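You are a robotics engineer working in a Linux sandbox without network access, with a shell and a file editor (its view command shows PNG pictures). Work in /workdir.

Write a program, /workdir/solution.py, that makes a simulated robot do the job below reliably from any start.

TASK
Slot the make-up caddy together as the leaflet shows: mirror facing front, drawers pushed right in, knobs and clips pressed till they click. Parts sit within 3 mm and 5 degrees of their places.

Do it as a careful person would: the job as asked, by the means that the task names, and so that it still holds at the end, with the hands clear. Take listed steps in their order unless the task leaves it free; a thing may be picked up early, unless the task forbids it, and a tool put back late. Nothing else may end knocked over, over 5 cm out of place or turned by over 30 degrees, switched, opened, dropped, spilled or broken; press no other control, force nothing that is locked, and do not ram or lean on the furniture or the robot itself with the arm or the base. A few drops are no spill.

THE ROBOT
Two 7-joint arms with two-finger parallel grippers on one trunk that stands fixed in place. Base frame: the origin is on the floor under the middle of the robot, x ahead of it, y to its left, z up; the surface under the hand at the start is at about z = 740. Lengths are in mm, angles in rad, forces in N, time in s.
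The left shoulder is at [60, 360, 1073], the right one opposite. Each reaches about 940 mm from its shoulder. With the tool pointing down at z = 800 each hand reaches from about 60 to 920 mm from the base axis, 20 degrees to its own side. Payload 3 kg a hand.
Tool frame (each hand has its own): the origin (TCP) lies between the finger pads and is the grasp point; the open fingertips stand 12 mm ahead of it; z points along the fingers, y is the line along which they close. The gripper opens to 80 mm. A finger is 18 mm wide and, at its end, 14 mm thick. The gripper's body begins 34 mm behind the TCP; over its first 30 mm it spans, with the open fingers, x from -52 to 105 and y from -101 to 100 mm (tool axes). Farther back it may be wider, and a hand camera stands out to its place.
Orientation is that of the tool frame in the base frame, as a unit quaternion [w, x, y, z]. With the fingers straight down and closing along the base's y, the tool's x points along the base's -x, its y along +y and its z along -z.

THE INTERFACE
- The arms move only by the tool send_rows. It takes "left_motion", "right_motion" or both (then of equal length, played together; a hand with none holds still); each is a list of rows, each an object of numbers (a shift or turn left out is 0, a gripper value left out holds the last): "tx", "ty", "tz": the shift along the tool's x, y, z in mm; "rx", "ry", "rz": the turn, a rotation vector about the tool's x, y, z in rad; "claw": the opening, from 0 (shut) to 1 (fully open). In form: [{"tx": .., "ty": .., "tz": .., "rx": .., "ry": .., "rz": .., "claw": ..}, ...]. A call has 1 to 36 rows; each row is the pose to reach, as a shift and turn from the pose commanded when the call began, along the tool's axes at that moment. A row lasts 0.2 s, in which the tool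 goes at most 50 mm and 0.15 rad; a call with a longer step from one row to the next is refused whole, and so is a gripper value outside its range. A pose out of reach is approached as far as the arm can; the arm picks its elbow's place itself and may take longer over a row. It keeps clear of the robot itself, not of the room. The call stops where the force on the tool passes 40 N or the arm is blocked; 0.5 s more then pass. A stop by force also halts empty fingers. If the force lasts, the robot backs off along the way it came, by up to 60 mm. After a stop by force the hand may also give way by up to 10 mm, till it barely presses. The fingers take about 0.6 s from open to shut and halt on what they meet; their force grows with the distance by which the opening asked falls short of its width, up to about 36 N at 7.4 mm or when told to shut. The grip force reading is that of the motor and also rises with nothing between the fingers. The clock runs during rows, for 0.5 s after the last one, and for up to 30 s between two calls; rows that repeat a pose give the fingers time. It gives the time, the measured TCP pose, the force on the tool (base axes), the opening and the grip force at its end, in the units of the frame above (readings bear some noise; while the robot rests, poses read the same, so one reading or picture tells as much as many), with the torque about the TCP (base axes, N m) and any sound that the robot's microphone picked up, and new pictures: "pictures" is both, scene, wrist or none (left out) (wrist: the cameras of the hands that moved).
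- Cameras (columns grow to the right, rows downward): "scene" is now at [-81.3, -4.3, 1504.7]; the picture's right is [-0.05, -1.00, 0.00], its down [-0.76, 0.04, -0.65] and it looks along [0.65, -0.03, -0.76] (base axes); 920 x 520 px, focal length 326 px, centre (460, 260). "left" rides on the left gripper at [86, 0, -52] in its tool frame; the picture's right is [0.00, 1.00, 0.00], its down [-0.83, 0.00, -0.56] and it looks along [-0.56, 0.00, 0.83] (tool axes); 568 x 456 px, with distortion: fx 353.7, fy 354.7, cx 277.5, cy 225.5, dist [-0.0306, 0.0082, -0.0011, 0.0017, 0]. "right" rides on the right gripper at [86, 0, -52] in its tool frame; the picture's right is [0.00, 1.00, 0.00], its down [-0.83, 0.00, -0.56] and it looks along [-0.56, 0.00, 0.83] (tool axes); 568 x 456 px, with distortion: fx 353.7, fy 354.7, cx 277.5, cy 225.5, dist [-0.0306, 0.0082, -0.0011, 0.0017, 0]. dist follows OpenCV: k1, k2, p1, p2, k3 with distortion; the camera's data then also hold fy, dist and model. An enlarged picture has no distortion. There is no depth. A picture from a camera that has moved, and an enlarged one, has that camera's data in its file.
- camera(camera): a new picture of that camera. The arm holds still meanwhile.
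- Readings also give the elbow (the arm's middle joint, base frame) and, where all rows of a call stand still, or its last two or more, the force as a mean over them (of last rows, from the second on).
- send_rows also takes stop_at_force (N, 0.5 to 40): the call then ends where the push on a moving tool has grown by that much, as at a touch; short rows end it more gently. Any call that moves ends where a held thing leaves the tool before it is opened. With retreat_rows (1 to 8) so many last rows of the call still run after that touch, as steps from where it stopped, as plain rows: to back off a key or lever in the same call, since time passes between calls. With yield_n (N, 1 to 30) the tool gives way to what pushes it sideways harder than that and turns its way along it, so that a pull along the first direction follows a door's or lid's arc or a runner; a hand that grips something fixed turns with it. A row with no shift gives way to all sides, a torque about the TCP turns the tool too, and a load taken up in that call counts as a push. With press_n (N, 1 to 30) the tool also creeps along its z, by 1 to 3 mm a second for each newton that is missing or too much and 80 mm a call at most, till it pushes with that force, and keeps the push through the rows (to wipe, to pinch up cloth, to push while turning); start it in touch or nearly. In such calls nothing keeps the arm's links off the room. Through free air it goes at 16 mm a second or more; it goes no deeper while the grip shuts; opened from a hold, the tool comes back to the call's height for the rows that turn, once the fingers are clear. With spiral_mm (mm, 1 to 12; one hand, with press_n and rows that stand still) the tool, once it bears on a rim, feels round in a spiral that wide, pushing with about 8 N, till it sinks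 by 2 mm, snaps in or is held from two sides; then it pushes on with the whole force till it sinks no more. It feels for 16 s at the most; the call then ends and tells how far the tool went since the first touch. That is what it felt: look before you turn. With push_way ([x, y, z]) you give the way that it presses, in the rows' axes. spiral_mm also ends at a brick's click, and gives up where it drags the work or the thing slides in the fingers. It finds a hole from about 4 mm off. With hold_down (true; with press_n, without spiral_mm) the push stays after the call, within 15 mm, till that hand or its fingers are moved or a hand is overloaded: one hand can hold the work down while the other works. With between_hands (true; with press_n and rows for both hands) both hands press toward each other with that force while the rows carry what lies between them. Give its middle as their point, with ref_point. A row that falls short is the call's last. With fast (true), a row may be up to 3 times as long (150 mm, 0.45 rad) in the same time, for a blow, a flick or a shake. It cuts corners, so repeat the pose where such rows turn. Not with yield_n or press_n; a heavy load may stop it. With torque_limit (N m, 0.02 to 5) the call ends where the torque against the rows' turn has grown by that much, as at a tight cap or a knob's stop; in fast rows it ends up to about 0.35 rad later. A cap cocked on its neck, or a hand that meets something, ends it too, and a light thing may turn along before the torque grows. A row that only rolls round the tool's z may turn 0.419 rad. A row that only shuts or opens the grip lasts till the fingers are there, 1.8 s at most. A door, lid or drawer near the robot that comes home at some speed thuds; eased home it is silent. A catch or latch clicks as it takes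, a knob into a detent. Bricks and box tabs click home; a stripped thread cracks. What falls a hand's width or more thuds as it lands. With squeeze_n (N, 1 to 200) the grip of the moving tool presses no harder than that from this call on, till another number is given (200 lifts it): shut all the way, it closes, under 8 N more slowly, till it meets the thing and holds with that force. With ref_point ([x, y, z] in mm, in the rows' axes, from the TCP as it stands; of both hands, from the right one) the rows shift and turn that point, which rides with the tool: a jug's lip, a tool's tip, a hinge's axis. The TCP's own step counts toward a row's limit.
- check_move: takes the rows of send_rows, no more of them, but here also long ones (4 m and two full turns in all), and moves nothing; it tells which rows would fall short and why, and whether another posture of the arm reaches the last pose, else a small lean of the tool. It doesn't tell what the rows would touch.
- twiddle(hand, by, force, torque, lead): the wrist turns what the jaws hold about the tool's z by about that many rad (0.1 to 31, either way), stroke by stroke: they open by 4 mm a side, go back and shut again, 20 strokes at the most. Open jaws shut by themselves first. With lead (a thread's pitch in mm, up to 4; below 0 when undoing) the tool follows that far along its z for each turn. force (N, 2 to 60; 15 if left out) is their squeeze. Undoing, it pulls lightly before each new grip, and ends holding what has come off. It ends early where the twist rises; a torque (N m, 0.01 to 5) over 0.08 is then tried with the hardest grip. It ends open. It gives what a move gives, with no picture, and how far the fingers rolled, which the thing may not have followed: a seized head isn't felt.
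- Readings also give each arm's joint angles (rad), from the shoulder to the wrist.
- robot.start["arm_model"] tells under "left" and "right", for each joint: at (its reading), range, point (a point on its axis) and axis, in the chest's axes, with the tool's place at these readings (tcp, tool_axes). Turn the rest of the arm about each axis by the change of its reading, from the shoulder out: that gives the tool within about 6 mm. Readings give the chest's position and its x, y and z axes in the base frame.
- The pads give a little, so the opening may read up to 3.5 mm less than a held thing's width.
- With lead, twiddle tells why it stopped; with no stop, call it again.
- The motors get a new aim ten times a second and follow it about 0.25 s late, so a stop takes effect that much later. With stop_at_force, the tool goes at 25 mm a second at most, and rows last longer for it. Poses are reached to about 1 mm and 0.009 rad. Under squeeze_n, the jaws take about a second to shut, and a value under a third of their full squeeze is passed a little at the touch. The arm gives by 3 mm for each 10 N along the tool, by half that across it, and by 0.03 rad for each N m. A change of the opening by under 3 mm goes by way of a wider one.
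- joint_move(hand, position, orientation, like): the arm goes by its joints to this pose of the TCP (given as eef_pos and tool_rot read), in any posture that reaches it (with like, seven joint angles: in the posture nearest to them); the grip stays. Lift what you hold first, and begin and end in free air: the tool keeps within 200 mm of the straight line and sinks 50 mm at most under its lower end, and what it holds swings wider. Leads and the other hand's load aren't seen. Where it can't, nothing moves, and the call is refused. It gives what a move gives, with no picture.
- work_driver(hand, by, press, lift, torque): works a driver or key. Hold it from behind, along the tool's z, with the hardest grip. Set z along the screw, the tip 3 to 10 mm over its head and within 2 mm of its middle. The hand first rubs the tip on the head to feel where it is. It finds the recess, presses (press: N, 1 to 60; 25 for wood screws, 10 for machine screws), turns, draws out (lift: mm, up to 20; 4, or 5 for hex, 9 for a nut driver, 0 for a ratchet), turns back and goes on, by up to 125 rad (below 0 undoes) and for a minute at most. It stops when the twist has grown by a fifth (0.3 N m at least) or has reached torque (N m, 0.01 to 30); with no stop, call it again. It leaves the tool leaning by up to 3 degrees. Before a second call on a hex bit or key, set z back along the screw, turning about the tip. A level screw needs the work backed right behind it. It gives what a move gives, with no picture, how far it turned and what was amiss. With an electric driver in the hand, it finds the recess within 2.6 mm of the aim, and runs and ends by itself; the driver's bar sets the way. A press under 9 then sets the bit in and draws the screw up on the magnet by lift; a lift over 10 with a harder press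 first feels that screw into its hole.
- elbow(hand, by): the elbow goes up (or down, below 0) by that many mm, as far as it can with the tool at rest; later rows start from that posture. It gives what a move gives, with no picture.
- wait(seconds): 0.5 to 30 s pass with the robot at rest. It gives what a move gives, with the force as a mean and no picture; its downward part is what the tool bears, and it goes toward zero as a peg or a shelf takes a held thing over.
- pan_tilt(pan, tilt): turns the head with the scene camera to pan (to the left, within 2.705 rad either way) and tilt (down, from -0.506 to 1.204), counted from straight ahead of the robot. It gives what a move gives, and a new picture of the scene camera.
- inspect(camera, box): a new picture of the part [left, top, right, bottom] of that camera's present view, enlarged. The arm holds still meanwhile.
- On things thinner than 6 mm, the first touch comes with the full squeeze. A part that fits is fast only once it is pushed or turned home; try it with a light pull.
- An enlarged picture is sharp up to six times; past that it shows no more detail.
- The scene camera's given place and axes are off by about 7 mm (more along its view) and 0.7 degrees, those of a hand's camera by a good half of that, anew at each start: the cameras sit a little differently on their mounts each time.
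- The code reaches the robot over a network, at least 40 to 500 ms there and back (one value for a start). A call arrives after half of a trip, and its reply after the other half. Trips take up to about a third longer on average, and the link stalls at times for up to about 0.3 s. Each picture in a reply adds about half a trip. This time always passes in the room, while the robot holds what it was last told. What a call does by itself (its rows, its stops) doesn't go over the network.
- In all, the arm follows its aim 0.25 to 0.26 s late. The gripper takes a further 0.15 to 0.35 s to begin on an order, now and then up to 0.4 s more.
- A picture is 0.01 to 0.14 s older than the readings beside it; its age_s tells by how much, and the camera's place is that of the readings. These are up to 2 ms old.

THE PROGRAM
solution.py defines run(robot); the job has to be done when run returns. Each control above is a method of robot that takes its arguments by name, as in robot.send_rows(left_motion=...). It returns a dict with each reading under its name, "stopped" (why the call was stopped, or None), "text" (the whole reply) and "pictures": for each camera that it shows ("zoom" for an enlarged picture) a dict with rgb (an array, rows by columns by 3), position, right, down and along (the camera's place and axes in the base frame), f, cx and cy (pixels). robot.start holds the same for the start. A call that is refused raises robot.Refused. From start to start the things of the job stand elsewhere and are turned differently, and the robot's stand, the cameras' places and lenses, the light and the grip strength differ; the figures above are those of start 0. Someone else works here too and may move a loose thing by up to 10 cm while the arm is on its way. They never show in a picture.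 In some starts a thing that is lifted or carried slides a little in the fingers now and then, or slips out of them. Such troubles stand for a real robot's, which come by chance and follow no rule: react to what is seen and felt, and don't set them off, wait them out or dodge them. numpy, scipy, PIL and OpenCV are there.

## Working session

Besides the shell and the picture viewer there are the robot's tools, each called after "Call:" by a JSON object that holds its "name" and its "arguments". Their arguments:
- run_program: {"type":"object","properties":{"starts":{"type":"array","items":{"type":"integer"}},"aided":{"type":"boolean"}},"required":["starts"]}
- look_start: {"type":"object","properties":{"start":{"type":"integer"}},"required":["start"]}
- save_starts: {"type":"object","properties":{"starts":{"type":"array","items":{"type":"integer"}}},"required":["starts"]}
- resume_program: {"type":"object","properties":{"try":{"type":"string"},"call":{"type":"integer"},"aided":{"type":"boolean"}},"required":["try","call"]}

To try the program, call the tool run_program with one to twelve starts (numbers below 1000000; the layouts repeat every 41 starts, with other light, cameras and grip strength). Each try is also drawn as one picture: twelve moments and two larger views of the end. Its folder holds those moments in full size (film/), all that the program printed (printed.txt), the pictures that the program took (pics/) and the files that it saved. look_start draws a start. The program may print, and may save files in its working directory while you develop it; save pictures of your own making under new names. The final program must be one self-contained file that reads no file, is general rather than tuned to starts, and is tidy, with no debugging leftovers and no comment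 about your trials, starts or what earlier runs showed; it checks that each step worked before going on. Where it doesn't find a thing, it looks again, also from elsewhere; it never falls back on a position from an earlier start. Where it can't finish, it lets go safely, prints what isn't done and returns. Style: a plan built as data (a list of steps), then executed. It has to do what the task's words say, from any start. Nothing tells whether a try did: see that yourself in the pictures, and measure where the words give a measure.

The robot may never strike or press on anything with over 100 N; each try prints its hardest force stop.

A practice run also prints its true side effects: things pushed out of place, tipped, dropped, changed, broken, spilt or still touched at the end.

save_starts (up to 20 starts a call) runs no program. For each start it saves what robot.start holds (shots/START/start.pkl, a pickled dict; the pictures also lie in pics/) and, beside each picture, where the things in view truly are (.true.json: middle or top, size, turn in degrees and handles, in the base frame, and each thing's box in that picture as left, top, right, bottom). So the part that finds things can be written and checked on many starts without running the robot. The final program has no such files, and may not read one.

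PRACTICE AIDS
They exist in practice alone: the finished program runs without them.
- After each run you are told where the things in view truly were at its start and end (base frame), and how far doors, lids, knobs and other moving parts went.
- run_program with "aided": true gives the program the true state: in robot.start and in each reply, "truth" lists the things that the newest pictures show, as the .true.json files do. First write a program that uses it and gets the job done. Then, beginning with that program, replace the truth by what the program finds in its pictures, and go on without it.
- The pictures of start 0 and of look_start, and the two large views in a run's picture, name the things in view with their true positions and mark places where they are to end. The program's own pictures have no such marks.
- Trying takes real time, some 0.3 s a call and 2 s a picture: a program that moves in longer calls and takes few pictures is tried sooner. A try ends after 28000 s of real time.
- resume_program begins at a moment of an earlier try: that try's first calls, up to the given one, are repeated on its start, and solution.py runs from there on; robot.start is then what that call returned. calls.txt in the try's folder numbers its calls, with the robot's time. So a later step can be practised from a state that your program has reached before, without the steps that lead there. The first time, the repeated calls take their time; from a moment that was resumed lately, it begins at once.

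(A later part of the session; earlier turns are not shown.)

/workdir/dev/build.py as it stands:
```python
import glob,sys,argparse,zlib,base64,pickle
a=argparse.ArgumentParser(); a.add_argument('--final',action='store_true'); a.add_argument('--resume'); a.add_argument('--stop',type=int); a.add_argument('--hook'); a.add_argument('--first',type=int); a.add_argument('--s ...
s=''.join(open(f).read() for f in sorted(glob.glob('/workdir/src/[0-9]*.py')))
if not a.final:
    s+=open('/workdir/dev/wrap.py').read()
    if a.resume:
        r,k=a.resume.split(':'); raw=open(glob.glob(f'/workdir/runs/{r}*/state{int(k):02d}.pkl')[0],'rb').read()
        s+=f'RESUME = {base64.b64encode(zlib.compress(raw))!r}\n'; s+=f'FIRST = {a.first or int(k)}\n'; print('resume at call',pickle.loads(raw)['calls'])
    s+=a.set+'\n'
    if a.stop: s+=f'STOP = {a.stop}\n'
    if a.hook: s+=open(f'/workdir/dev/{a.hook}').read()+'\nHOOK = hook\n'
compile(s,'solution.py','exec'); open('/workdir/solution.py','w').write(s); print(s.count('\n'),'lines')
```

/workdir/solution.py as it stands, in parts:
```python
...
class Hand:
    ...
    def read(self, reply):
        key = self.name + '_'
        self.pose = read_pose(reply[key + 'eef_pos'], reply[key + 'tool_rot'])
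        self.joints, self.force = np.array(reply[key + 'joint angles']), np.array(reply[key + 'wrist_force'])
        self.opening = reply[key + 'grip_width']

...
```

```bash
cd /workdir; cat src/75_turn.py src/77_room.py; cat dev/wrap.py
```

```text
# ---------------------------------------------------------------------- turning the caddy

WORK_SPOT = np.array([485., -65.])      # where both hands get at the caddy well, its front to the right
BASE_RIM = BASE.skin[BASE.skin[:, 2] == -4]


def choose_site(bench, movable=()):
    """The place nearest to the work spot that is free of all but the movable shapes."""
    base = bench['base']
    sites = twist([(x, y, base.pose[2, 3], 0, 0, 0) for x in range(455, 520, 10) for y in range(-145, 10, 10)])
    others = [body for body in bench.scene if body not in bench.riders(base) and body.shape not in movable]
    cost = np.linalg.norm(sites[:, :2, 3] - WORK_SPOT, axis=1) + 8 * (25 - room_for(BASE_RIM, sites, others, 25))
    return sites[cost.argmin()]


def sliding_way(bench, site):
    """Poses of the base on a short and free way over the table to the site."""
    base, dice = bench['base'], np.random.default_rng(0)
    others = [body for body in bench.scene if body not in bench.riders(base)]
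    start, end = np.r_[base.pose[:2, 3], heading(base.pose)], np.r_[site[:2, 3], 0]
    ways = []
    for count in range(400):
        end[2] = count % 2 * np.sign(start[2]) * 360
        stops = [start + f * (end - start) + np.r_[dice.normal(size=2) * count / 6, 0]
                 for f in np.sort(dice.choice([0, dice.random(), 1], 2))]
        corners = np.array([start, *stops, end])
        lengths = np.linalg.norm(np.diff(corners, axis=0) * [1, 1, 2.4], axis=1)
        steps = np.vstack([np.linspace(a, b, int(n / 12) + 2)[1:] for a, b, n in zip(corners, corners[1:], lengths)])
        poses = twist(np.c_[steps[:, :2], np.tile([site[2, 3], 0, 0], (len(steps), 1)), steps[:, 2]])
        room = room_for(BASE_RIM, np.array([base.pose, *poses]), others, 25)
        wanted = np.minimum(room[0] + 3 * np.arange(len(room)), min(room[-1], 20))
        if bench.work_area(poses[:, :3, 3] - [130, 0, 0]).all():
            ways.append((lengths.sum() + 150 * np.maximum(wanted - room, 0).max(), poses))
    if not ways:
        raise Trouble('there is no way to slide the base')
    return min(ways, key=lambda way: way[0])[1]


def turn_caddy(bench, handle, grasps):
    """Slides the base to its site by a wall that stands in it, with as many grips as the wrist needs."""
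    base, handle, site = bench['base'], bench[handle], choose_site(bench)
    for _ in range(5):
        distance, angle = gap(base.pose, site)
        if distance < 8 and angle < 3:
            return
        whole_way, caddy = sliding_way(bench, site), bench.riders(base)
        for share, hand in itertools.product((1, .6, .3), bench.hands):
            way = whole_way[:int(np.ceil(share * len(whole_way)))]
            later = [handle.pose, *thinned(way, 12) @ handle.local]
            if best_grasp(bench, hand, handle, grasps, later, caddy)[1]:
                break
        bench.park(hand.other)
        grip(bench, hand, handle, grasps, later, caddy)
        held = inv(base.pose) @ hand.aimed
        hand.line(*(way @ held), pace=5, stop_at_force=15)
        base.pose = levelled(hand.pose @ inv(held), base.pose[2, 3])
        let_go(hand, base)
        view = bench.look(hand, base.points, distances=(300,))
        if not view or fit([Guess(caddy, ON_TABLE * [3, 3, 1, 1, 1, 4])], [view], bench.scene) < .55:
            bench.locate([base], base.middle)
    raise Trouble('the base could not be turned to its site')


# ---------------------------------------------------------------------- making room

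ALL_ROUND = range(0, 360, 15)
TURNS = (0, 45, -45, 90, -90, 135, -135, 180)
KNOB_GRASPS = (grips([(0, 0, 14)], (54, 35), 14, yaw=90, back=6, turns=ALL_ROUND)
               + grips([(0, 0, 13)], (66, 56, 80), 14, yaw=90, back=9, turns=(90, 270)))
CLIP_GRASPS = grips([(0, 0, 16)], (0, 15, -15, 30, -30), 25, yaw=90, turns=(0, 180))
FRONT_LANE = Shape(None, [block(-90, 90, -230, -64, -12, 50)], step=0)      # where the drawers are lined up
REAR_LANE = Shape(None, [block(-100, 100, 64, 250, 50, 100)], step=0)       # where a hand backs the caddy

FITTINGS = (KNOB, CLIP, CUP)
MOVABLE = (*FITTINGS, DRAWER)


def loose_things(bench):
    return [body for body in bench.scene if body.shape in MOVABLE and not body.parent]


def upset(shape, pose):
    """Whether a thing has to be turned over before it can be set in."""
    return pose[2, 2] < (-.9 if shape is KNOB else .9)


def ways_to_move(bench, thing):
    """Grasps for moving a loose thing, each set with its pose over a spot as it is let go, and as it then lies."""
    spot, level = frame(*thing.middle[:2], min(thing.points[:, 2])), bench.racks[2, 3]
    if upset(thing.shape, thing.pose) and thing.shape is KNOB:
        yield (grips([(0, 0, .5)], (145, 135, 157), 12, yaw=90, back=8, turns=ALL_ROUND),
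               frame(z=8, rx=108) @ frame(z=-14.5), frame(y=14.5, z=6.5, ry=88, rz=-90))
    elif upset(thing.shape, thing.pose):
        possible = handles(bench, thing)
        for rest in map(thing.shape.standing, (np.eye(4), frame(rx=90), frame(rx=-90))):
            if rest[2, 2] > thing.pose[2, 2] + .1:
                yield cheapest(roomy(possible, raised(spot @ rest, level - spot[2, 3]), bench.surroundings[:1]), 40), rest, rest
        return
    if thing.shape is CUP:
        grasps = grips([(0, 0, 96)], (0, 20, -20), 38) + grips([(0, 0, 96)], (0, 20, -20), 48, yaw=90)
    elif thing.shape is DRAWER:
        grasps = (grips([(43.25, 0, 31), (-43.25, 0, 31)], (0, 20, -20), 3.5, yaw=90)
                  + grips([(0, 48.25, 31)], (0, 20, -20), 3.5))
    else:
        grasps = []
        for yaw in range(0, 180, 15):
            width = np.ptp(place(inv(spot @ frame(rz=yaw)), thing.points)[:, 1])
            height = max(np.ptp(thing.points[:, 2]) * (thing.pose[2, 3] > level + 20), 15)
            spots = [place(frame(rz=yaw), (aside, 0, height)) for aside in (0, 3, -3)]
            for grasp in grips(spots, (0, 15, -15, 30, -30), width, yaw):
                pose = raised(grasp.pose, 5 * np.linalg.norm(grasp.pose[:2, 2]))
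                grasps.append(replace(grasp, pose=inv(thing.pose) @ spot @ pose, cost=grasp.cost + width / 8 - 1.5,
                                      leeway=width - 8))
    yield grasps, inv(spot) @ thing.pose, inv(spot) @ thing.pose


def merit(bench, job, part=None):
    """How well the job's part, or a twin of it, can be taken and set in as things stand, and by which hand."""
    part, path = part or bench[job.part], job.path(bench['base'].pose)
    loose = [body for body in loose_things(bench) if body.name != part.name]
    if part.shape is DRAWER and room_for(part.shape.skin, np.array(path[:2]), loose, 5).min() < 4:
        return -np.inf, ''
    return max((best_grasp(bench, getattr(bench, hand), part, job.grasps, path)[0], hand) for hand in job.hands)


def finished(bench, site):
    """The bench as it will be with the boards and drawers in the caddy at the site."""
    future = bench.imagined({'base': site})
    future.things.update({name: Body(name, bench[name].shape, job.home, future['base'])
                          for name, job in bench.jobs.items() if bench[name].shape not in FITTINGS})
    return future


def free_spots(bench, hand, thing, site):
    """Places on the table that suit the hand and have room all round, the best first."""
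    others = [body for body in {*bench.scene, *finished(bench, site).scene} if body.name != thing.name]
    others += [Body('lane', lane, site) for lane in (FRONT_LANE, REAR_LANE)[:1 + (thing.shape is CUP)]]
    spots = twist([(x, hand.side * y, bench.racks[2, 3], 0, 0, 0) for x in range(390, 740, 20) for y in range(40, 400, 20)])
    spots = spots[bench.work_area(spots[:, :3, 3] + [-60, hand.side * (60 if hand.side > 0 else 130), 0])]
    room = np.minimum(room_for(np.array([[0, 0, 8.]]), spots, others, 200) - thing.shape.size / 2 + 75,
                      room_for(np.array([[0, 0, 80.]]), spots, others, 200))
    wish = (450, hand.side * (300 if hand.name in bench.jobs[thing.name].hands else 100))
    cost = np.linalg.norm(spots[:, :2, 3] - wish, axis=1) + 8 * np.maximum(115 - room, 0)
    for _ in range(4):
        spot = spots[cost.argmin()]
        yield spot
        cost[np.linalg.norm(spots[:, :3, 3] - spot[:3, 3], axis=1) < 60] = np.inf


def moves(bench, thing, site):
    """Ways to put a loose thing elsewhere: hand, grasps, its pose as it is let go and as it then lies."""
    hands = sorted(bench.hands, key=lambda hand: hand.name not in bench.jobs[thing.name].hands)
    for (grasps, *poses), hand in itertools.product(ways_to_move(bench, thing), hands):
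        taking = best_grasp(bench, hand, thing, grasps, [thing.pose])[0]
        if np.isfinite(taking):
            for spot, turn in itertools.product(free_spots(bench, hand, thing, site), TURNS):
                goal, lying = (spot @ frame(rz=turn) @ pose for pose in poses)
                if best_grasp(bench, hand, thing, grasps, [raised(goal, 40), goal])[0] > min(taking - 1, -4):
                    yield hand, grasps, goal, lying


def set_aside(bench, thing, site, job=None):
    """Puts a loose thing where it is good to take, and out of the way of the caddy and of that job.
    Tells whether there was a way to."""
    future, best = finished(bench, site), None
    for hand, grasps, goal, lying in moves(bench, thing, site):
        if job and job.part != thing.name and np.isinf(merit(bench.imagined({thing.name: lying}), job)[0]):
            continue
        if merit(future.imagined({thing.name: lying}), bench.jobs[thing.name])[0] > AWKWARD:
            best = hand, grasps, goal
            break
        if not best and np.any(np.greater(gap(goal, thing.pose), 70)):
            best = hand, grasps, goal
        if best and upset(thing.shape, lying):
            break
    if best:
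        hand, grasps, goal = best
        take(bench, hand, thing, grasps, [raised(goal, 40), goal])
        put_down(bench, hand, goal)
    return bool(best)


def put_down(bench, hand, goal):
    """Puts the load on the table, and looks how it has come to lie."""
    thing, tool = hand.load, goal @ inv(hand.load.local)
    bench.travel(hand, raised(tool, 40))
    hand.line(raised(tool, 15))
    hand.line(tool, pace=2, stop_at_force=4)
    let_go(hand, None)
    bench.examine(thing, thing.pose)
    if not thing.known:
        bench.locate([thing], goal[:3, 3], 120)


def lay_down(bench, hand):
    """Puts the load on a free spot: in a pose of rest if the grip allows, or else as near to one as it can."""
    part = hand.load
    spots = [spot @ frame(rz=turn) for spot in free_spots(bench, hand, part, bench['base'].pose) for turn in TURNS]
    for attitude in [*part.shape.rests, *(frame(rx=roll) @ DOWN @ part.local for roll in (45, -45, 0))]:
        goals = np.array(spots) @ part.shape.standing(attitude)
        tools = goals @ inv(part.local)
        joints, awkward = hand.arm.solve(tools)
        awkward[hand.clearance(raised(tools, 1.5), joints, bench.obstacles(hand), 3, hand.grasp.opening) < 1.2] = np.inf
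        if np.isfinite(awkward).any():
            return put_down(bench, hand, goals[awkward.argmin()])
    raise Trouble(f'there is no place to lay the {part.name} down')


def clear_site(bench, turned):
    """Sets aside what lies on the caddy's site, or could not be taken from beside the finished caddy."""
    site = bench['base'].pose if turned else choose_site(bench, movable=MOVABLE)
    for thing in loose_things(bench):
        near = room_for(BASE_RIM, site[None], [thing], 80)[0] < (75 if thing.shape is CUP else 20)
        near |= turned and REAR_LANE.nearness(place(inv(site), thing.points), 20).min() < 20
        small = thing.shape in (KNOB, CLIP) and thing.middle[2] < bench.racks[2, 3] + 20
        if near or small and merit(finished(bench, site), bench.jobs[thing.name])[0] < AWKWARD:
            set_aside(bench, thing, site)


def make_room(bench, job):
    """Sees to it that the job's part can be taken as the job wants, and returns the hand for that, or None.
    Of loose parts that are alike, the one that is best to take gets the job's name."""
    part = bench[job.part]
    for attempt in range(4):
        loose = sorted(loose_things(bench), key=lambda body: np.linalg.norm(body.middle - part.middle))
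        twins = [body for body in loose if body.shape is part.shape] if part in loose else [part]
        (rating, hand), best = max(((merit(bench, job, twin), twin) for twin in twins), key=lambda rated: rated[0])
        if np.isfinite(rating):
            part.local, best.local = best.local, part.local
            if rating > AWKWARD or attempt or part not in loose or not set_aside(bench, part, bench['base'].pose):
                return getattr(bench, hand)
            continue
        in_the_way = (body for body in loose if body is part or np.isfinite(merit(bench.imagined({body.name: None}), job)[0]))
        if not any(set_aside(bench, body, bench['base'].pose, job) for body in in_the_way):
            break
    return None


def open_way(bench, part):
    """Shifts on a free way by which a lying part gets into the open, the best first."""
    others = [body for body in bench.obstacles(bench.left, [part]) if body.name != 'table']
    points, level = part.points - part.middle, bench.racks[2, 3]
    rated = []
    for turn in range(0, 360, 15):
        shifts = np.arange(0, 165, 5)[:, None] * frame(rz=turn)[:3, 0]
        poses = twist(np.c_[part.middle + shifts, 0 * shifts])
        room = room_for(points + [0, 0, 2], poses, others, 3)
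        blocked = (room < min(room[0], 1) - .7) | ~bench.work_area(poses[:, :3, 3] - [part.shape.size / 2 + 30, 0, 0])
        poses[:, 2, 3] = level
        space = (room_for(thinned(points, 60) * [1, 1, 0] + [0, 0, 8], poses, others, 45)
                 + room_for(np.array([[0, 0, 70.]]), poses, others, 130) / 3)
        score = (space - np.linalg.norm(shifts, axis=1) / 8)[:np.argmax([*blocked[1:], True]) + 1]
        if score.argmax() > 3:
            rated.append((score.max(), turn, shifts[score.argmax()]))
    return [shift for *_, shift in sorted(rated, reverse=True)]


def drag(bench, part):
    """Drags a part into the open with the fingertips. Tells whether there was a way to."""
    points, middle = part.points, part.middle
    tops = points[~hidden_from(middle + [0, 0, 5000], points + [0, 0, .5], [b for b in bench.scene if b.parent not in bench.hands])]
    tops = tops[np.argsort(np.linalg.norm((tops - middle)[:, :2], axis=1) - 2 * tops[:, 2])][:60:10]
    touching = [replace(touch, pose=inv(part.pose) @ touch.pose)
                for yaw in range(0, 180, 30) for touch in touches(tops, (0, 20, -20, 40, -40), yaw)]
    for shift in open_way(bench, part)[:8]:
        later = [part.pose, *between(part.pose, shifted(part.pose, shift), 15)]
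        rating, hand = max(((best_grasp(bench, hand, part, touching, later)[0], hand) for hand in bench.hands if not hand.load),
                           key=lambda rated: rated[0])
        if np.isfinite(rating):
            down = np.array([0, 0, -1.])
< truncated lines 273-279 >


def free_up(bench, part):
    """Makes room for the fingers round a part: takes a loose thing away from it, or drags it into the open."""
    near = [body for body in loose_things(bench) if body is not part
            and np.linalg.norm(body.middle - part.middle) < part.shape.size / 2 + 130]
    blocking = [body for body in near if body.shape is CUP or handles(bench.imagined({body.name: None}), part)]
    site = bench['base'].pose
    if not (any(set_aside(bench, body, site) for body in blocking) or drag(bench, part)
            or any(set_aside(bench, body, site) for body in near)):
        raise Lasting(f'the {part.name} lies where the fingers do not get at it')


def fetch(bench, job):
    """Gets the job's part into a hand that holds it as the job wants, and returns that hand."""
    part = bench[job.part]
    for _ in range(10):
        hand = part.parent
        if hand not in bench.hands:
            hand = make_room(bench, job)
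            if hand:
                take(bench, hand, part, job.grasps, job.path(bench['base'].pose))
            elif not pick_up(bench, job):
                free_up(bench, part)
        elif hand.name in job.hands and any(hand.grasp.pose is grasp.pose for grasp in job.grasps):
            return hand
        elif not hand_over(bench, job):
            lay_down(bench, hand)
            break
    raise Trouble(f'the {part.name} is not held as it has to be')


# ===== development wrapper =====
import os, pickle, time, traceback, copy, base64, zlib, sys
np.set_printoptions(precision=2, suppress=True, linewidth=170)
class Dev:
    n = 0; calls = 0; clock = 0.; truth = {}; f = None; quiet = 0; bench = None; t0 = time.time(); keep = True; gave_up = 0
def log(*a):
    if Dev.f is None: Dev.f = open('log.txt', 'w')
    print(*a, file=Dev.f, flush=True)
def say(*a): log(*a); print(*a)
def overlay(view, bodies, scene):
    im = np.clip(view.rgb[..., ::-1] * 1.2, 0, 255).astype(np.uint8); k = 1.5
    im = cv2.resize(im, None, fx=k, fy=k, interpolation=cv2.INTER_CUBIC)
    P, D = view.edges_of(bodies, scene) if bodies else ([], [])
    if len(P):
        px, d, n = view.across(P, D); off, cl = view.nearest_edge(px, n, 1.5)
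        ok = (cl > .3) & (abs(off) < 2.5 * np.hypot(.4, .15 * view.focal / d))
        for p, o in zip(px, ok): cv2.circle(im, tuple(np.int32(((p + .5) * k - .5) * 16)), 14, (0, 255, 0) if o else (0, 0, 255), -1, cv2.LINE_AA, 4)
    return np.ascontiguousarray(im[::-1, ::-1]) if view.pose[2, 1] > 0 else im
SHAPES = {id(v): k for k, v in list(globals().items()) if isinstance(v, Shape)}
SHAPES.update({id(r[1]): f'RACKS[{i}][1]' for i, r in enumerate(RACKS)})
def pack(b): return (b.name, SHAPES.get(id(b.shape)) or ((b.shape.solids[0].centres, b.shape.solids[0].radii) if isinstance(b.shape.solids[0], Balls) else None), b.pose)
def packview(v): return dict(png=cv2.imencode('.webp', v.rgb, [cv2.IMWRITE_WEBP_QUALITY, 97])[1], f=v.focal, c=v.centre, pose=v.pose, screens=[pack(b) for b in v.screens], cast=v.cast)
_init = View.__init__
def _vinit(self, picture, pose, screens=(), cast=(0, 0)): _init(self, picture, pose, screens, cast); self.cast = cast
View.__init__ = _vinit
_fit, _seek = fit, seek
def fit(guesses, views, scene):
    Dev.n += 1; tag = f'f{Dev.n:03d}'
    pickle.dump(dict(views=[packview(v) for v in views], scene=[pack(b) for b in scene], guesses=[([pack(b) for b in g.bodies], g.spread, g.anchor) for g in guesses]), open(tag + '.pkl', 'wb'))
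    t = time.time(); r = _fit(guesses, views, scene)
    log(f'  {tag} {time.time() - t:.1f}s', *[f'| {g.bodies[0].name} {g.step} sup {g.support:.2f} n {g.seen}' for g in guesses])
    ims = [overlay(v, sum((g.bodies for g in guesses), []), scene) for v in views]
    cv2.imwrite(tag + '.jpg', np.hstack([cv2.resize(i, (i.shape[1] * 684 // i.shape[0], 684)) for i in ims]), [1, 88])
    return r
_track = track
def track(bodies, spread, widening, views, scene, anchor=None):
    global fit
    Dev.n += 1; tag = f'f{Dev.n:03d}'; P0 = bodies[0].pose; M0 = bodies[0].middle
    pickle.dump(dict(views=[packview(v) for v in views], scene=[pack(b) for b in scene], guesses=[([pack(b) for b in bodies], spread, anchor)]), open(tag + '.pkl', 'wb'))
    t = time.time(); logged, fit = fit, _fit
    try: r = _track(bodies, spread, widening, views, scene, anchor)
    finally: fit = logged
    A = frame(*M0) if anchor is None else anchor
    log(f'  {tag} {time.time() - t:.1f}s track {bodies[0].name} {untwist(inv(A) @ bodies[0].pose @ inv(P0) @ A)} sup {r:.2f}')
    ims = [overlay(v, bodies, scene) for v in views]
    cv2.imwrite(tag + '.jpg', np.hstack([cv2.resize(i, (i.shape[1] * 684 // i.shape[0], 684)) for i in ims]), [1, 88])
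    return r
def seek(group, views, others, spot, radius, inside, hint=None):
    Dev.n += 1; tag = f'f{Dev.n:03d}'
    pickle.dump(dict(views=[packview(v) for v in views], scene=[pack(b) for b in others], find=(group[0].name, SHAPES[id(group[0].shape)]), riders=[(b.name, SHAPES[id(b.shape)], b.local) for b in group[1:]], spot=spot, radius=radius, hint=hint, racks=Dev.bench.racks), open(tag + '.pkl', 'wb'))
    t = time.time(); q, pose = _seek(group, views, others, spot, radius, inside, hint)
    log(f'  {tag} {time.time() - t:.1f}s seek {group[0].name} views {len(views)} r {radius:.0f} q {q:.2f}', None if pose is None else untwist(pose))
    b = [] if pose is None else [Body('x', group[0].shape, pose)]
    ims = [overlay(v, b, b + others) for v in views]
    cv2.imwrite(tag + '.jpg', np.hstack([cv2.resize(i, (i.shape[1] * 684 // i.shape[0], 684)) for i in ims]), [1, 88])
    return q, pose
_mc = mark_contrast
def mark_contrast(view, body, scene):
    r = _mc(view, body, scene)
    if r is not None: log(f'  mark {body.name} {r:.2f}', untwist(body.pose))
    return r
_meeting = meeting
def meeting(bench, giver, grasps, later):
    t = time.time(); Dev.quiet += 1
    try: r = _meeting(bench, giver, grasps, later)
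    finally: Dev.quiet -= 1
    log(f'  meeting {time.time() - t:.1f}s {len(grasps)} grasps', r and (untwist(r[0]), untwist(r[1].pose))); return r
def logged(name, quiet=False):
    f = globals()[name]
    def g(*a, **k):
        t = time.time(); log(f'  > {name}', *[getattr(x, 'name', None) or getattr(x, 'part', '') for x in a[1:] if not isinstance(x, np.ndarray)]); r = f(*a, **k); log(f'  < {name} {time.time() - t:.0f}s', getattr(r, 'name', r)); return r
    globals()[name] = g
for _n in ('hand_over', 'pick_up', 'set_aside', 'lay_down', 'shift_home', 'push_home', 'make_room', 'drag', 'free_up'): logged(_n)
_regroup = regroup
def regroup(bench, label):
    log('  > regroup')
    try: _regroup(bench, label)
    except Exception as e: log('TROUBLE in regroup', e if isinstance(e, Trouble) else traceback.format_exc()); raise
    log('  < regroup')
class Tap:
    def __init__(s, robot): s._r = robot; s.start = robot.start; s.Refused = robot.Refused
    def __getattr__(s, name):
        def call(**kw):
            try: r = getattr(s._r, name)(**kw); Dev.calls += 1
            except s.Refused as e: log('REFUSED', name, kw.get('hand'), np.array(kw.get('position', 0)), np.array(kw.get('like', 0)), str(e)[:200]); raise
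            tr = r.get('truth'); tr = tr.get('things') if isinstance(tr, dict) else tr
            if tr: Dev.truth = tr
            if 'clock' in r: Dev.clock = r['clock']
            h = kw.get('hand') or ('left' if 'left_motion' in kw else 'right' if 'right_motion' in kw else None)
            if h:
                rows = kw.get(h + '_motion') or [{}]; opt = {k: v for k, v in kw.items() if not k.endswith('_motion') and k not in ('hand', 'position', 'orientation', 'like')}
                last = np.array([rows[-1].get(k, 0) for k in ('tx', 'ty', 'tz')])
                extra = [l for l in r['text'].split('\n') if (':' not in l[:22] or 'ound' in l) and 'joints allow' not in l and l != r['stopped']] + [f'{k}={v}' for k, v in r.items() if not k.startswith(('left', 'right', 'chest', 'head')) and not k.startswith('stop') and k not in ('clock', 'text', 'pictures', 'truth')]
                log(f'#{Dev.calls} {Dev.clock:.1f} {h[0]} {name[:5]} n{len(rows)} {last.round(1)}', rows[-1].get('claw', ''), opt or '', '->', np.array(r[h + '_eef_pos']), 'F', np.array(r[h + '_wrist_force']), 'T', np.array(r[h + '_torque']), 'w', r[h + '_grip_width'], ('STOP ' + r['stopped'].replace('the force on the tool changed by as much as was asked', 'force').split('; the commanded')[0]) if r['stopped'] else '', ' '.join(extra)[:300])
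            return r
        return call
_line, _jump = Hand.line, Hand.jump
def watch(h, q, q0):
    b = Dev.bench; dev = abs(q - h.joints).max()
    wall = h.clearance(h.pose[None], h.joints[None], b.surroundings[1:2], 60)[0] if b.surroundings else 99
    if dev > Dev.dev or wall < 8: log(f'   posture {h.name[0]} dev {dev:.2f} wall {wall:.0f} from', q0, 'want', q, 'got', h.joints)
def line(h, *poses, **k):
    if due(h):
        _line(h, h.aimed @ twist(untwist(inv(h.aimed) @ poses[0]) * Dev.dice.random())); drop(h)
    q0, p0 = h.joints, h.pose; r = _line(h, *poses, **k)
    q = h.arm.follow(np.array([[p0, *between(p0, h.pose, 25)]]), q0[None])[0][0, -1]; watch(h, q, q0); return r
def jump(h, pose, q):
    if due(h):
        q = h.joints + (q - h.joints) * Dev.dice.random(); _jump(h, h.arm.forward(q[None])[0][0], q); drop(h)
    q0 = h.joints
    try: _jump(h, pose, q)
    finally: watch(h, q, q0)
Hand.line, Hand.jump, Dev.dev = line, jump, .2
_binit = Bench.__init__
def _bench(self, robot, jobs): _binit(self, robot, jobs); Dev.bench = self
Bench.__init__ = _bench
_ls = least_squares
def least_squares(*a, **k):
    r = _ls(*a, **k); log('  ls', r.x, 'rms', np.std(r.fun[:-18]) * .4); return r
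def state_of(b):
    par = lambda p: None if p is None else p.name
    return dict(things=[(n, SHAPES[id(t.shape)], t.local, par(t.parent)) for n, t in b.things.items()], racks=b.racks, calls=Dev.calls,
                cams={c.name: (c.mount, c.cast, c.focal, c.centre, c.size) for c in (b.left.camera, b.right.camera, b.head)},
                loads={h.name: h.load and h.load.name for h in (b.left, b.right)}, arms={h.name: h.arm.__dict__ for h in (b.left, b.right)})
def restore(b, st):
    hands = {'left': b.left, 'right': b.right}
    b.things = {n: Body(n, eval(s), l) for n, s, l, p in st['things']}
    for n, s, l, p in st['things']: b[n].parent = hands.get(p) or b.things.get(p); b[n].seated = b[n].clicked = p == 'base'
    set_racks(b, st['racks'])
    b.head = Camera.__new__(Camera); b.head.name, b.head.robot = 'scene', b.robot
    for c in (b.left.camera, b.right.camera, b.head): c.mount, c.cast, c.focal, c.centre, c.size = st['cams'][c.name]
    for n, h in hands.items(): h.load = b.things.get(st['loads'][n])
    Dev.calls = st['calls']
_rate = best_grasp
def best_grasp(bench, hand, part, *a):
    t = time.time(); m, g = _rate(bench, hand, part, *a)
    if not Dev.quiet and sys._getframe(1).f_code.co_name != 'moves': log(f'  grasp {time.time() - t:.1f}s {m:.1f}', hand.name, part.name, g and f'{g.pose[:3, 3]} z {g.pose[:3, 2]} x {g.pose[:3, 0]} turn {g.turn} lean {g.lean}')
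    return m, g
_mis = misplacement
def misplacement(bench, part, views):
    H = bench.jobs[part.name].home; r = _mis(bench, part, views); log('  PLACED', part.name, untwist(frame(*-H[:3, 3]) @ part.local @ inv(H) @ frame(*H[:3, 3])), np.array(r)); return r
_sight = sight
def sight(bench, hand, job, views):
    r = _sight(bench, hand, job, views); log('  sight: mates off', untwist(inv(bench['base'].pose) @ r)[:3], 'in hand', untwist(hand.load.local @ hand.grasp.pose)); return r
DROPS = {}      # part name -> number of the carrying move in which the fingers open
NDROPS = 0; DROPPABLE = ()
def plan_drops(start):
    dice = Dev.dice = np.random.default_rng(int(abs(sum(start['left_eef_pos']) * 1000 + sum(start['right_eef_pos']) * 77)) + NDROPS)
    for name in dice.choice(DROPPABLE, NDROPS, replace=False) if NDROPS else (): DROPS[str(name)] = int(dice.integers(1, 6))
    if DROPS: say('drops planned', DROPS)
def due(h):
    if h.load and h.load.name in DROPS and Dev.label == h.load.name and Dev.carrying:
        DROPS[h.load.name] -= 1
        return DROPS[h.load.name] <= 0
def drop(h):
    part = h.load; DROPS.pop(part.name); say('DEV DROP', part.name, 'from', part.middle.round())
    h.spread(FULL_OPENING); h.call('wait', seconds=1); h.load = None; part.lose()
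    raise Trouble('dev drop')
_set_in, _post = set_in, post_observer
def set_in(bench, hand, job):
    Dev.carrying = True
    try: return _set_in(bench, hand, job)
    finally: Dev.carrying = False
def post_observer(bench, hand, *a):
    if hand.load and hand.load.name in DROPS: drop(hand)
    return _post(bench, hand, *a)
Dev.carrying, Dev.label = False, None
KEEP_GOING = True
_persist = persist
def persist(bench, label, action, *a):
    ok = _persist(bench, label, action, *a)
    if not ok and KEEP_GOING and label != 'find the parts':
        say('GAVE UP', label); Dev.gave_up += 1
        for b in bench.things.values():
            if b.local is None: b.local = frame(2000, 0, 0)
        withdraw(bench)
        return Dev.gave_up < 3 and 'wall' not in label and 'turn' not in label
    return ok
RESUME = None; STOP = None; HOOK = None
_run = run
def run(robot):
    if RESUME:
        st = pickle.loads(zlib.decompress(base64.b64decode(RESUME))); start = dict(robot.start)
        start.update(arm_model=st['arm_model'], pictures={h: dict(position=[0, 0, 0], along=[0, 0, 1], down=[0, 1, 0], f=1, cx=0, cy=0, rgb=np.zeros((2, 2, 3))) for h in ('left', 'right')})
        if 'left_eef_pos' not in start: start.update({k: v for k, v in robot.wait(seconds=.5).items() if k != 'pictures'})
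        tap = Tap(robot); tap.start = start
    else: tap = Tap(robot)
    plan_drops(tap.start)
    def wrapped(k, label, action):
        def go(bench, *a):
            if RESUME and k == FIRST and not bench.things: restore(bench, st)
            if k and not os.path.exists(f'state{k:02d}.pkl'):
                pickle.dump(dict(state_of(bench), k=k, arm_model=tap.start['arm_model']), open(f'state{k:02d}.pkl', 'wb'))
            Dev.label = label; log(f'== step {k} {label} calls {Dev.calls} clock {Dev.clock:.0f} real {time.time() - Dev.t0:.0f}')
            try: return action(bench, *a)
            except Exception as e:
                log('TROUBLE', e if isinstance(e, Trouble) else traceback.format_exc())
                raise
        return go
    PLAN[:] = [(s[0], wrapped(k, s[0], s[1]), *s[2:]) for k, s in enumerate(PLAN)][FIRST if RESUME else 0:STOP]
    if HOOK: PLAN.append(('hook', wrapped(STOP or 99, 'hook', HOOK)))
    try: _run(tap)
    except Exception: say(traceback.format_exc())
    log(f'end clock {Dev.clock:.0f} real {time.time() - Dev.t0:.0f} calls {Dev.calls} rss {__import__("resource").getrusage(0).ru_maxrss // 1024} cpu {time.process_time():.0f}')
    b = Dev.bench
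    for t in b.scene: log(t.name, getattr(t.parent, 'name', None), untwist(t.local))
```

```bash
cd /workdir; python dev/build.py --final; wc solution.py; python -m pyflakes solution.py 2>&1 | head; awk 'length>125' solution.py | wc -l; python - <<'E'
import ast,re,collections
s=open('/workdir/solution.py').read()
t=ast.parse(s)
names=[]
for n in ast.walk(t):
    if isinstance(n,(ast.FunctionDef,ast.ClassDef)): names.append(n.name)
for n in t.body:
    if isinstance(n,ast.Assign):
        for x in ast.walk(n.targets[0]):
            if isinstance(x,ast.Name): names.append(x.id)
for n in set(names):
    if len(re.findall(r'\b'+n+r'\b',s))<2: print('unused',n)
for a in set(re.findall(r'self\.(\w+)',s)):
    if len(re.findall(r'\.'+a+r'\b',s))<2: print('attr',a)
E
cat src/30_vision.py
```

```text
2677 lines
  2677  16157 133299 solution.py
python3.13: No module named pyflakes
10
unused __getitem__
attr STRETCHED
attr FOLDED
attr jump
attr sweep


# ---------------------------------------------------------------------- seeing

# log(red / green) and log(blue / green) of each material
TINTS = {'white': (.04, .03), 'table': (.13, -.32), 'pink': (.40, .06), 'purple': (.16, .34),
         'teal': (-.55, -.10), 'brown': (.40, -.52), 'brass': (.22, -.75)}
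DIRECTIONS = 8
MARK_CONTRAST = .25
VIEW_PLAY = (.25, .25, .25, .04, .04, .04)


class View:
    """An undistorted picture with its camera's pose (x right, y down, z ahead)."""

    def __init__(self, picture, pose, screens=(), cast=(0, 0)):
        self.pose, self.screens = pose, screens
        self.focal, self.centre = picture['f'], np.array([picture['cx'], picture['cy']])
        self.rgb = picture['rgb']
        self.image = cv2.GaussianBlur(self.rgb.astype(np.float32), (0, 0), .9)
        self.size = np.array(self.image.shape[1::-1])
        logs = np.log(self.image + 2)
        self.tint = logs[..., [0, 2]] - logs[..., [1]] - np.float32(cast)
        self.material = np.argmin([((self.tint - np.float32(t)) ** 2).sum(-1) for t in TINTS.values()], 0)
        self.edge_maps = {}

    def project(self, points):
        """Pixels and depths of points in the room."""
        local = place(inv(self.pose), points)
        depth = np.maximum(local[..., 2], 1.)
        return local[..., :2] / depth[..., None] * self.focal + self.centre, depth

    def holds(self, pixels, border=4):
        return ((pixels >= border) & (pixels < self.size - border)).all(-1)

    def look_up(self, image, pixels, *layer):
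        cell = np.clip(pixels + .5, 0, self.size - 1).astype(int)
        return image[(*layer, cell[..., 1], cell[..., 0])]

    def on_level(self, pixels, z):
        """Where the rays through the pixels meet the level z."""
        flat = (np.asarray(pixels, float) - self.centre) / self.focal
        rays = np.concatenate([flat, np.ones_like(flat[..., :1])], -1) @ self.pose[:3, :3].T
        return self.pose[:3, 3] + rays * (z - self.pose[2, 3]) / np.minimum(rays[..., 2:], -1e-3)

    def mask(self, colour):
        glint = (self.image[..., :2].min(-1) > 235) & (colour == 'brass')
        return (self.material == list(TINTS).index(colour)) & (self.image.max(-1) > 22) | glint

    def edge_map(self, colour):
        """For each direction, how many pixels it is to the next such edge beside that colour."""
        if colour not in self.edge_maps:
            logs = np.log(self.image + 25)
            dx, dy = (np.int16(cv2.Sobel(logs, cv2.CV_32F, *d) * 250) for d in ((1, 0), (0, 1)))
            edges = (cv2.Canny(dx, dy, 22, 45, L2gradient=True) > 0) & (
                cv2.dilate(np.uint8(self.mask(colour)), np.ones((7, 7))) > 0)
            dx, dy = np.float32(dx), np.float32(dy)
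            across = np.arctan2(2 * (dx * dy).sum(-1), (dx * dx - dy * dy).sum(-1)) / (2 * np.pi) * DIRECTIONS
            off = [abs((across - k + DIRECTIONS / 2) % DIRECTIONS - DIRECTIONS / 2) for k in range(DIRECTIONS)]
            self.edge_maps[colour] = np.stack([
                cv2.distanceTransform(np.uint8(~(edges & (o < 1))), cv2.DIST_L2, 3) for o in off])
        return self.edge_maps[colour]

    def across(self, points, directions):
        """Pixels, depths, and the normals in the picture, of edge samples."""
        pixels, depth = self.project(points)
        along = unit(self.project(points + directions * .1)[0] - pixels)
        return pixels, depth, along[:, ::-1] * [-1, 1]

    def nearest_edge(self, pixels, normals, reach):
        """How far along its normal each pixel's likeliest edge is, and how clear it is (0 to 1)."""
        steps = np.arange(-np.ceil(reach) - 1.5, np.ceil(reach) + 1.6, .5)
        profile = 0
        for aside in (-1.5, 0, 1.5):
            at = np.float32((pixels + aside * normals[:, ::-1] * [1, -1])[:, None] + steps[:, None] * normals[:, None])
            profile = profile + cv2.remap(self.image, at, None, cv2.INTER_CUBIC, borderMode=cv2.BORDER_REPLICATE) / 3
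        slope = np.linalg.norm(profile[:, 2:] - profile[:, :-2], axis=2)
        slope /= .02 * profile.mean((1, 2))[:, None] + 1.2
        before, here, after, steps = slope[:, :-2], slope[:, 1:-1], slope[:, 2:], steps[2:-2]
        clear = here ** 2 / (here ** 2 + 1) * ((here >= before) & (here >= after) & (here > .5))
        best = (np.arange(len(pixels)), (clear * here ** .25 * np.exp(-(steps / reach) ** 2)).argmax(1))
        bend = np.minimum(before[best] - 2 * here[best] + after[best], -1e-6)
        return steps[best[1]] + .25 * np.clip((before[best] - after[best]) / bend, -2, 2), clear[best]

    def unhidden(self, points, scene):
        seen = self.holds(self.project(points)[0])
        return seen & ~hidden_from(self.pose[:3, 3], points, [*scene, *self.screens], seen)

    def edges_of(self, bodies, scene):
        """Places and directions of the bodies' edges that the picture should show."""
        found = []
        for body in bodies:
            table, pose = body.shape.edges, body.pose
            sight = unit(place(inv(pose), self.pose[:3, 3]) - table[:, :3])
            least, most = np.sort([(table[:, k:k + 3] * sight).sum(1) for k in (6, 9)], 0)
            shown = np.where(table[:, 12] > 0, most > .18, (most > 0) & (least <= 0))
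            shown &= ((least > 0) | (table[:, 13] == 0)) & (abs((table[:, 3:6] * sight).sum(1)) < .95)
            found.append(np.c_[place(pose, table[shown, :3]), table[shown, 3:6] @ pose[:3, :3].T])
        found = np.vstack(found)
        found = found[self.unhidden(found[:, :3], scene)]
        return found[:, :3], found[:, 3:]

    def skin_of(self, bodies, scene):
        """Points on the bodies that the picture should show, and the number of each one's material."""
        points = [body.points for body in bodies]
        kinds = np.repeat([list(TINTS).index(body.shape.colour) for body in bodies], [len(p) for p in points])
        seen = self.unhidden(np.vstack(points), scene)
        return np.vstack(points)[seen], kinds[seen]


def hidden_from(eye, points, bodies, asked=True):
    hidden = np.zeros(len(points), bool)
    for body in bodies:
        rest, back = np.flatnonzero(asked & ~hidden), inv(body.pose)
        if len(rest):
            hidden[rest] = body.shape.screening(place(back, points[rest]), place(back, eye)) > 0
    return hidden


class Guess:
    """Bodies that move as one with the first, and how far off (mm, degrees) they may be along an anchor's axes."""

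    def __init__(self, bodies, spread, anchor=None):
        self.bodies, self.spread = bodies, np.array(spread, float)
        self.anchor = frame(*bodies[0].middle) if anchor is None else anchor
        self.first = [body.pose for body in bodies]
        self.step, self.support, self.seen = np.zeros(6), 0., 0

    def motion(self, step):
        return self.anchor @ twist(step) @ inv(self.anchor)

    def settle_at(self, step):
        self.step = step
        for body, pose in zip(self.bodies, self.first):
            body.pose = self.motion(step) @ pose


def search(guess, views, scene, tries=600, rounds=6):
    """Moves a guess to where edges and colours match best within its spread, and returns that match."""
    clues = []
    for view in views:
        points, directions = (thinned(part, 220) for part in view.edges_of(guess.bodies, scene))
        if len(points) > 5:
            normals = view.across(points, directions)[2]
            kinds = np.round(np.arctan2(normals[:, 1], normals[:, 0]) / np.pi * DIRECTIONS).astype(int) % DIRECTIONS
            skin, materials = (thinned(part, 80) for part in view.skin_of(guess.bodies, scene))
            maps = [view.edge_map(colour) for colour in {body.shape.colour for body in guess.bodies}]
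            clues.append((view, points, kinds, np.bincount(kinds)[kinds] ** -.5, np.min(maps, 0), skin, materials))
    if not clues:
        return 0.

    def match(steps, tolerance):
        motions, total = guess.motion(steps) @ inv(guess.motion(guess.step)), 0
        for view, points, kinds, weights, edge_map, skin, materials in clues:
            pixels, depth = view.project(place(motions, points))
            off = view.look_up(edge_map, pixels, kinds) / np.maximum(tolerance * view.focal / depth, 1.2)
            total = total + np.where(view.holds(pixels), 1 / (1 + off ** 2), .3) @ weights / weights.sum()
            if len(skin):
                total += .4 * (view.look_up(view.material, view.project(place(motions, skin))[0]) == materials).mean(1)
        return total / len(clues) - .004 * ((steps / guess.spread) ** 2).sum(1)

    dice = np.random.default_rng(0)
    best, spread = guess.step[None], guess.spread
    tolerance = max(.35 * spread[:3].max(), .6)
    for _ in range(rounds):
        steps = np.vstack([best, best[dice.integers(len(best), size=tries)] + dice.normal(size=(tries, 6)) * spread])
        scores = match(steps, tolerance)
        best = steps[np.argsort(-scores)[:tries // 30]]
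        spread, tolerance = spread * .55, max(tolerance * .6, .4)
    guess.settle_at(best[0])
    return scores.max()


def refine(guesses, views, scene):
    """Fits the guesses to the edges in all views at once; each view may be a little off as well."""
    spreads = np.array([guess.spread for guess in guesses] + [VIEW_PLAY] * len(views))
    state = np.array([guess.step for guess in guesses] + [np.zeros(6)] * len(views))
    first = [view.pose for view in views]

    def pull(gradient, points, pose):
        turn = np.cross(points - pose[:3, 3], gradient) * np.radians(1)
        return np.c_[gradient @ pose[:3, :3], turn @ pose[:3, :3]]

    for reach in (4, 3, 2, 1.5):
        rows = []
        for (v, view), (g, guess) in itertools.product(enumerate(views), enumerate(guesses)):
            points, directions = view.edges_of(guess.bodies, scene)
            if not len(points):
                continue
            pixels, depth, normals = view.across(points, directions)
            offset, clear = view.nearest_edge(pixels, normals, reach)
            slant = ((pixels - view.centre) * normals).sum(1)
            gradient = np.c_[normals * view.focal, -slant] @ view.pose[:3, :3].T / depth[:, None]
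            jacobian = np.zeros((len(points), *state.shape))
            jacobian[:, g] = pull(gradient, points, guess.anchor @ frame(*guess.step[:3]))
            jacobian[:, len(guesses) + v] = -pull(gradient, points, view.pose)
            noise = np.hypot(.4, .15 * view.focal / depth)
            rows.append((jacobian.reshape(len(points), -1) / noise[:, None], offset / noise, clear,
                         np.full(len(points), g)))
        if not rows:
            break
        jacobian, offset, clear, owner = (np.concatenate(part) for part in zip(*rows))
        change, prior = np.zeros(state.size), spreads.ravel() ** -2.
        for slack in (reach, reach / 2, 1, 1):
            weight = .5 * clear / (1 + ((offset - jacobian @ change) / max(slack, 1)) ** 2)
            change = np.linalg.solve((jacobian.T * weight) @ jacobian + np.diag(prior),
                                     jacobian.T @ (weight * offset) - prior * state.ravel())
        state += change.reshape(state.shape)
        agrees = (clear > .3) & (abs(offset - jacobian @ change) < 2)
        for g, guess in enumerate(guesses):
            guess.settle_at(state[g])
            guess.seen = int((owner == g).sum())
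            guess.support = agrees[owner == g].sum() / max(guess.seen, 8)
        for view, pose, step in zip(views, first, state[len(guesses):]):
            view.pose = pose @ twist(step)
    for view, pose in zip(views, first):
        view.pose = pose


def fit(guesses, views, scene):
    for guess in guesses:
        search(guess, views, scene)
    refine(guesses, views, scene)
    return min(guess.support for guess in guesses)


def track(bodies, spread, widening, views, scene, anchor=None):
    """Fits bodies right where they should be, or farther off if they clearly suit the pictures better there."""
    fits = []
    for factor, bonus in ((None, .12), (1, .08), (widening, 0)):
        guess = Guess(bodies, spread * (1 if factor is None else np.array(factor)), anchor)
        (refine if factor is None else fit)([guess], views, scene)
        fits.append((guess.support + bonus, guess, guess.step))
        guess.settle_at(np.zeros(6))
        if guess.support > .78:
            break
    _, guess, step = max(fits, key=lambda result: result[0])
    guess.settle_at(step)
    return guess.support


def colour_match(view, bodies, poses):
    """How well the picture's colours suit the bodies, with the first of them at each of the poses."""
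    points = thinned(place(inv(bodies[0].pose), np.vstack([body.points for body in bodies])), 240)
    kinds = thinned(np.concatenate([[list(TINTS).index(b.shape.colour)] * len(b.points) for b in bodies]), 240)
    scores = []
    for some in np.array_split(poses, len(poses) // 2000 + 1):
        pixels = view.project(place(some, points))[0]
        scores.append(((view.look_up(view.material, pixels) == kinds) & view.holds(pixels, 0)).mean(1))
    return np.concatenate(scores)


def mark_contrast(view, body, scene):
    """How much the picture changes across the edges at which the body's mark should be; None if they don't show."""
    mark = body.shape.mark
    inward = np.cross(mark[:, 6:9], mark[:, 3:6])
    points = place(body.pose, mark[:, None, :3] + np.linspace(-1, 3, 9)[:, None] * inward[:, None])
    shown = view.unhidden(points[:, 0], scene)
    if shown.mean() < .6 or unit(view.pose[:3, 3] - points[0, 0]) @ body.pose[:3, :3] @ mark[0, 6:9] < .3:
        return None
    profiles = np.log(view.look_up(view.image, view.project(points[shown])[0]) + 10)
    return np.percentile(np.ptp(profiles, axis=1).max(1), 60)


def pixels_to(mask):
    return cv2.distanceTransform(np.uint8(~mask), cv2.DIST_L2, 3)


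class Clue:
    """What a view tells of where a thing of some colour is, given the things that are known.
    Pixels of that colour which no known thing explains are called fresh."""

    def __init__(self, view, colour, known, level):
        self.view, self.level, eye = view, level, view.pose[:3, 3]
        grid = np.stack(np.meshgrid(*[np.arange(1, size + 1, 3) for size in view.size]), -1)
        far = view.on_level(grid.reshape(-1, 2), level)
        before, alike = np.zeros(len(far)), np.zeros(len(far), np.uint8)
        for body in [*known, *view.screens]:
            found = body.shape.screening(place(inv(body.pose), far), place(inv(body.pose), eye))
            alike[found > before] = body.shape.colour in (colour, None)
            before = np.maximum(before, found)
        depth = view.project(far + unit(eye - far) * before[:, None])[1]
        self.depth, alike = (np.kron(image.reshape(grid.shape[:2]), np.ones((3, 3), np.uint8))[:view.size[1], :view.size[0]]
                             for image in (depth, alike))
        self.mask = cv2.morphologyEx(np.uint8(view.mask(colour)), cv2.MORPH_OPEN, np.ones((3, 3))) > 0
        self.fresh = self.mask & (pixels_to(alike > 0) > 2 + 1.5 * view.focal / self.depth)
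        self.to_colour, self.to_fresh = pixels_to(self.mask), pixels_to(self.fresh)
        drawn = np.zeros(self.mask.shape, np.uint8)
        points, directions = view.edges_of(known, known)
        ends = view.project(points[:, None] + directions[:, None] * [[-1.3], [1.3]])[0]
        cv2.polylines(drawn, np.int32(ends), False, 1)
        self.known_edge = pixels_to(drawn > 0) < 1.5 + .7 * view.focal / self.depth
        self.to_edge = view.edge_map(colour)

    def meet(self, points, tolerance):
        """The points' pixels, whether each is in sight, and the tolerance in pixels."""
        pixels, depth = self.view.project(points)
        shown = self.view.holds(pixels) & (depth < self.view.look_up(self.depth, pixels) + 4)
        return pixels, shown, np.maximum(tolerance * self.view.focal / depth, 1.2)

    def colour_score(self, points, tolerance):
        pixels, shown, slack = self.meet(points, tolerance)
        near, fresh = (1 / (1 + (self.view.look_up(image, pixels) / slack) ** 2) for image in (self.to_colour, self.to_fresh))
        return shown * (near + .7 * fresh - .7)

    def edge_score(self, points, ahead, tolerance):
        pixels, shown, slack = self.meet(points, tolerance)
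        along = self.view.project(ahead)[0] - pixels
        kinds = np.round(np.arctan2(along[..., 0], -along[..., 1]) / np.pi * DIRECTIONS).astype(int) % DIRECTIONS
        near = 1 / (1 + (self.view.look_up(self.to_edge, pixels, kinds) / slack) ** 2)
        return shown * ~self.view.look_up(self.known_edge, pixels) * (near - .3)

    def tally(self, body):
        """In mm2 or so: what should show of the body, how much of that has its colour,
        the fresh pixels round it, and how much of those it explains."""
        pixels, shown, slack = self.meet(body.points, .7)
        coloured = shown & (self.view.look_up(self.to_colour, pixels) < slack)
        around = self.view.project(padded(body.points, 3 + body.shape.size / 10))[0]
        hull = cv2.fillConvexPoly(np.zeros(self.mask.shape, np.uint8), cv2.convexHull(np.int32(around)), 1)
        fresh = np.argwhere(self.fresh & (hull > 0))[:, ::-1]
        if len(fresh) < 20:
            return shown.mean(), coloured.mean(), 0, 0
        explained = hidden_from(self.view.pose[:3, 3], self.view.on_level(thinned(fresh, 400), self.level - 9), [body])
        share = len(fresh) / hull.sum()
        return shown.mean(), coloured.mean(), share, share * explained.mean()


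def seek(group, views, others, spot, radius, inside, hint=None):
    """Looks for the group's first body round a spot on the table, where inside allows. With one view it is taken
    to be at rest, with more it may be in any pose. Returns how sure the find is, and the body's pose."""
    body, before, level = group[0], group[0].local, spot[2]
    shape, dice = body.shape, np.random.default_rng(len(others) + len(views))
    clues = [Clue(view, shape.colour, others, level) for view in views]
    centred = frame(*-shape.middle)
    skin = place(centred, thinned(shape.skin, 50))
    edges = thinned(shape.edges[(shape.edges[:, 12] > 0) & (shape.edges[:, 13] == 0)], 50)
    edges = place(centred, [edges[:, :3], edges[:, :3] + edges[:, 3:6] * .1])

    def score(poses, tolerance):
        return np.concatenate([score_some(poses[k:k + 1000], tolerance) for k in range(0, len(poses), 1000)])

    def score_some(poses, tolerance):
        points, (on_edges, ahead) = place(poses, skin), (place(poses, ends) for ends in edges)
        sunk = np.maximum(level - 1 - points[..., 2].min(1), 0)
        return sum(clue.colour_score(points, tolerance).mean(1) + clue.edge_score(on_edges, ahead, tolerance).mean(1)
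                   - sunk / tolerance / 5 for clue in clues)

    # Each way of lying is a height and a tilt for the shape's middle, and says which of the six axes are free.
    lying, tumbled = np.array([1, 1, 0, 0, 0, 1]), np.ones(6)
    ways = [(frame(*place(rest, shape.middle) * [0, 0, 1]) @ twist(untwist(rest) * [0, 0, 0, 1, 1, 1]), lying)
            for rest in shape.rests]
    if len(views) > 1:
        ways += [(pose, tumbled) for pose, _ in ways] + [(np.eye(4), tumbled), (None, tumbled), (None, tumbled)]
    tolerance, seeds = max(shape.size / 14, 2), []
    for pose, freedom in ways:
        spots = spot + dice.uniform((-radius, -radius, 0), (radius, radius, 1e-9), (100000, 3))
        spots[:, 2] += dice.choice([25, 100, 180], len(spots)) * dice.random(len(spots)) * freedom[2]
        spots = spots[inside(spots)] + (0 if pose is None else pose[:3, 3])
        rating = sum(clue.colour_score(spots, tolerance) for clue in clues) / len(clues)
        spots = spots[np.argsort(-12 * rating - dice.gumbel(size=len(spots)))[:1000]].repeat(4, 0)
        poses = twist(np.c_[spots, np.zeros((len(spots), 2)), dice.uniform(-180, 180, len(spots))])
        poses[:, :3, :3] = poses[:, :3, :3] @ (
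            Rotation.random(len(spots), random_state=dice).as_matrix() if pose is None else pose[:3, :3])
        poses = poses[np.argsort(-score(poses, tolerance))[:40]]
        seeds += [(pose, freedom) for pose in poses]
    poses, freedom = map(np.array, zip(*seeds))
    for shrink in .72 ** np.arange(9):
        steps = dice.normal(size=(len(poses), 24, 6)) * freedom[:, None] * np.repeat([tolerance, 14], 3) * shrink
        steps *= np.linspace(0, 1.5, 24)[:, None]
        children = twist(steps.reshape(-1, 6)).reshape(-1, 24, 4, 4)
        children[..., :3, :3] = children[..., :3, :3] @ poses[:, None, :3, :3]
        children[..., :3, 3] += poses[:, None, :3, 3]
        scores = score(children.reshape(-1, 4, 4), max(tolerance * shrink, tolerance / 5)).reshape(-1, 24)
        order = np.argsort(-scores.max(1))[:max(int(.8 * len(poses)), 40)]
        poses, freedom = children[order, scores.argmax(1)[order]], freedom[order]

    finds, tried = [], []
    hints = [] if hint is None else [(hint, tumbled)]
    for pose, free in [*hints, *zip(poses @ centred, freedom)]:
        if len(tried) == 10 or any(np.array_equal(free, kind) and np.all(np.less(gap(pose, other), (tolerance, 15)))
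                                   for other, kind in tried):
            continue
        tried.append((pose, free))
        body.pose = pose
        guess = Guess(group, np.repeat([tolerance / 3, 2.5], 3) * np.maximum(free, .02 if len(views) > 1 else .15))
        search(guess, views, others + group, tries=240, rounds=4)
        refine([guess], views, others + group)
        shown, coloured, fresh, explained = np.sum([clue.tally(body) for clue in clues], 0)
        sunk = max(-room_for(shape.skin, body.pose[None], others, 1)[0], level - body.points[:, 2].min())
        quality = (guess.support * min(coloured / max(shown, .3) + .1, 1) * min((explained + .03) / (fresh + .03) + .1, 1)
                   - free[2] * (.07 + .03 * max(sunk - 1.5, 0)))
        finds.append((quality * (guess.support * guess.seen) ** .4, quality, body.pose))
    body.local = before
    return max(finds, key=lambda find: find[0])[1:]
```

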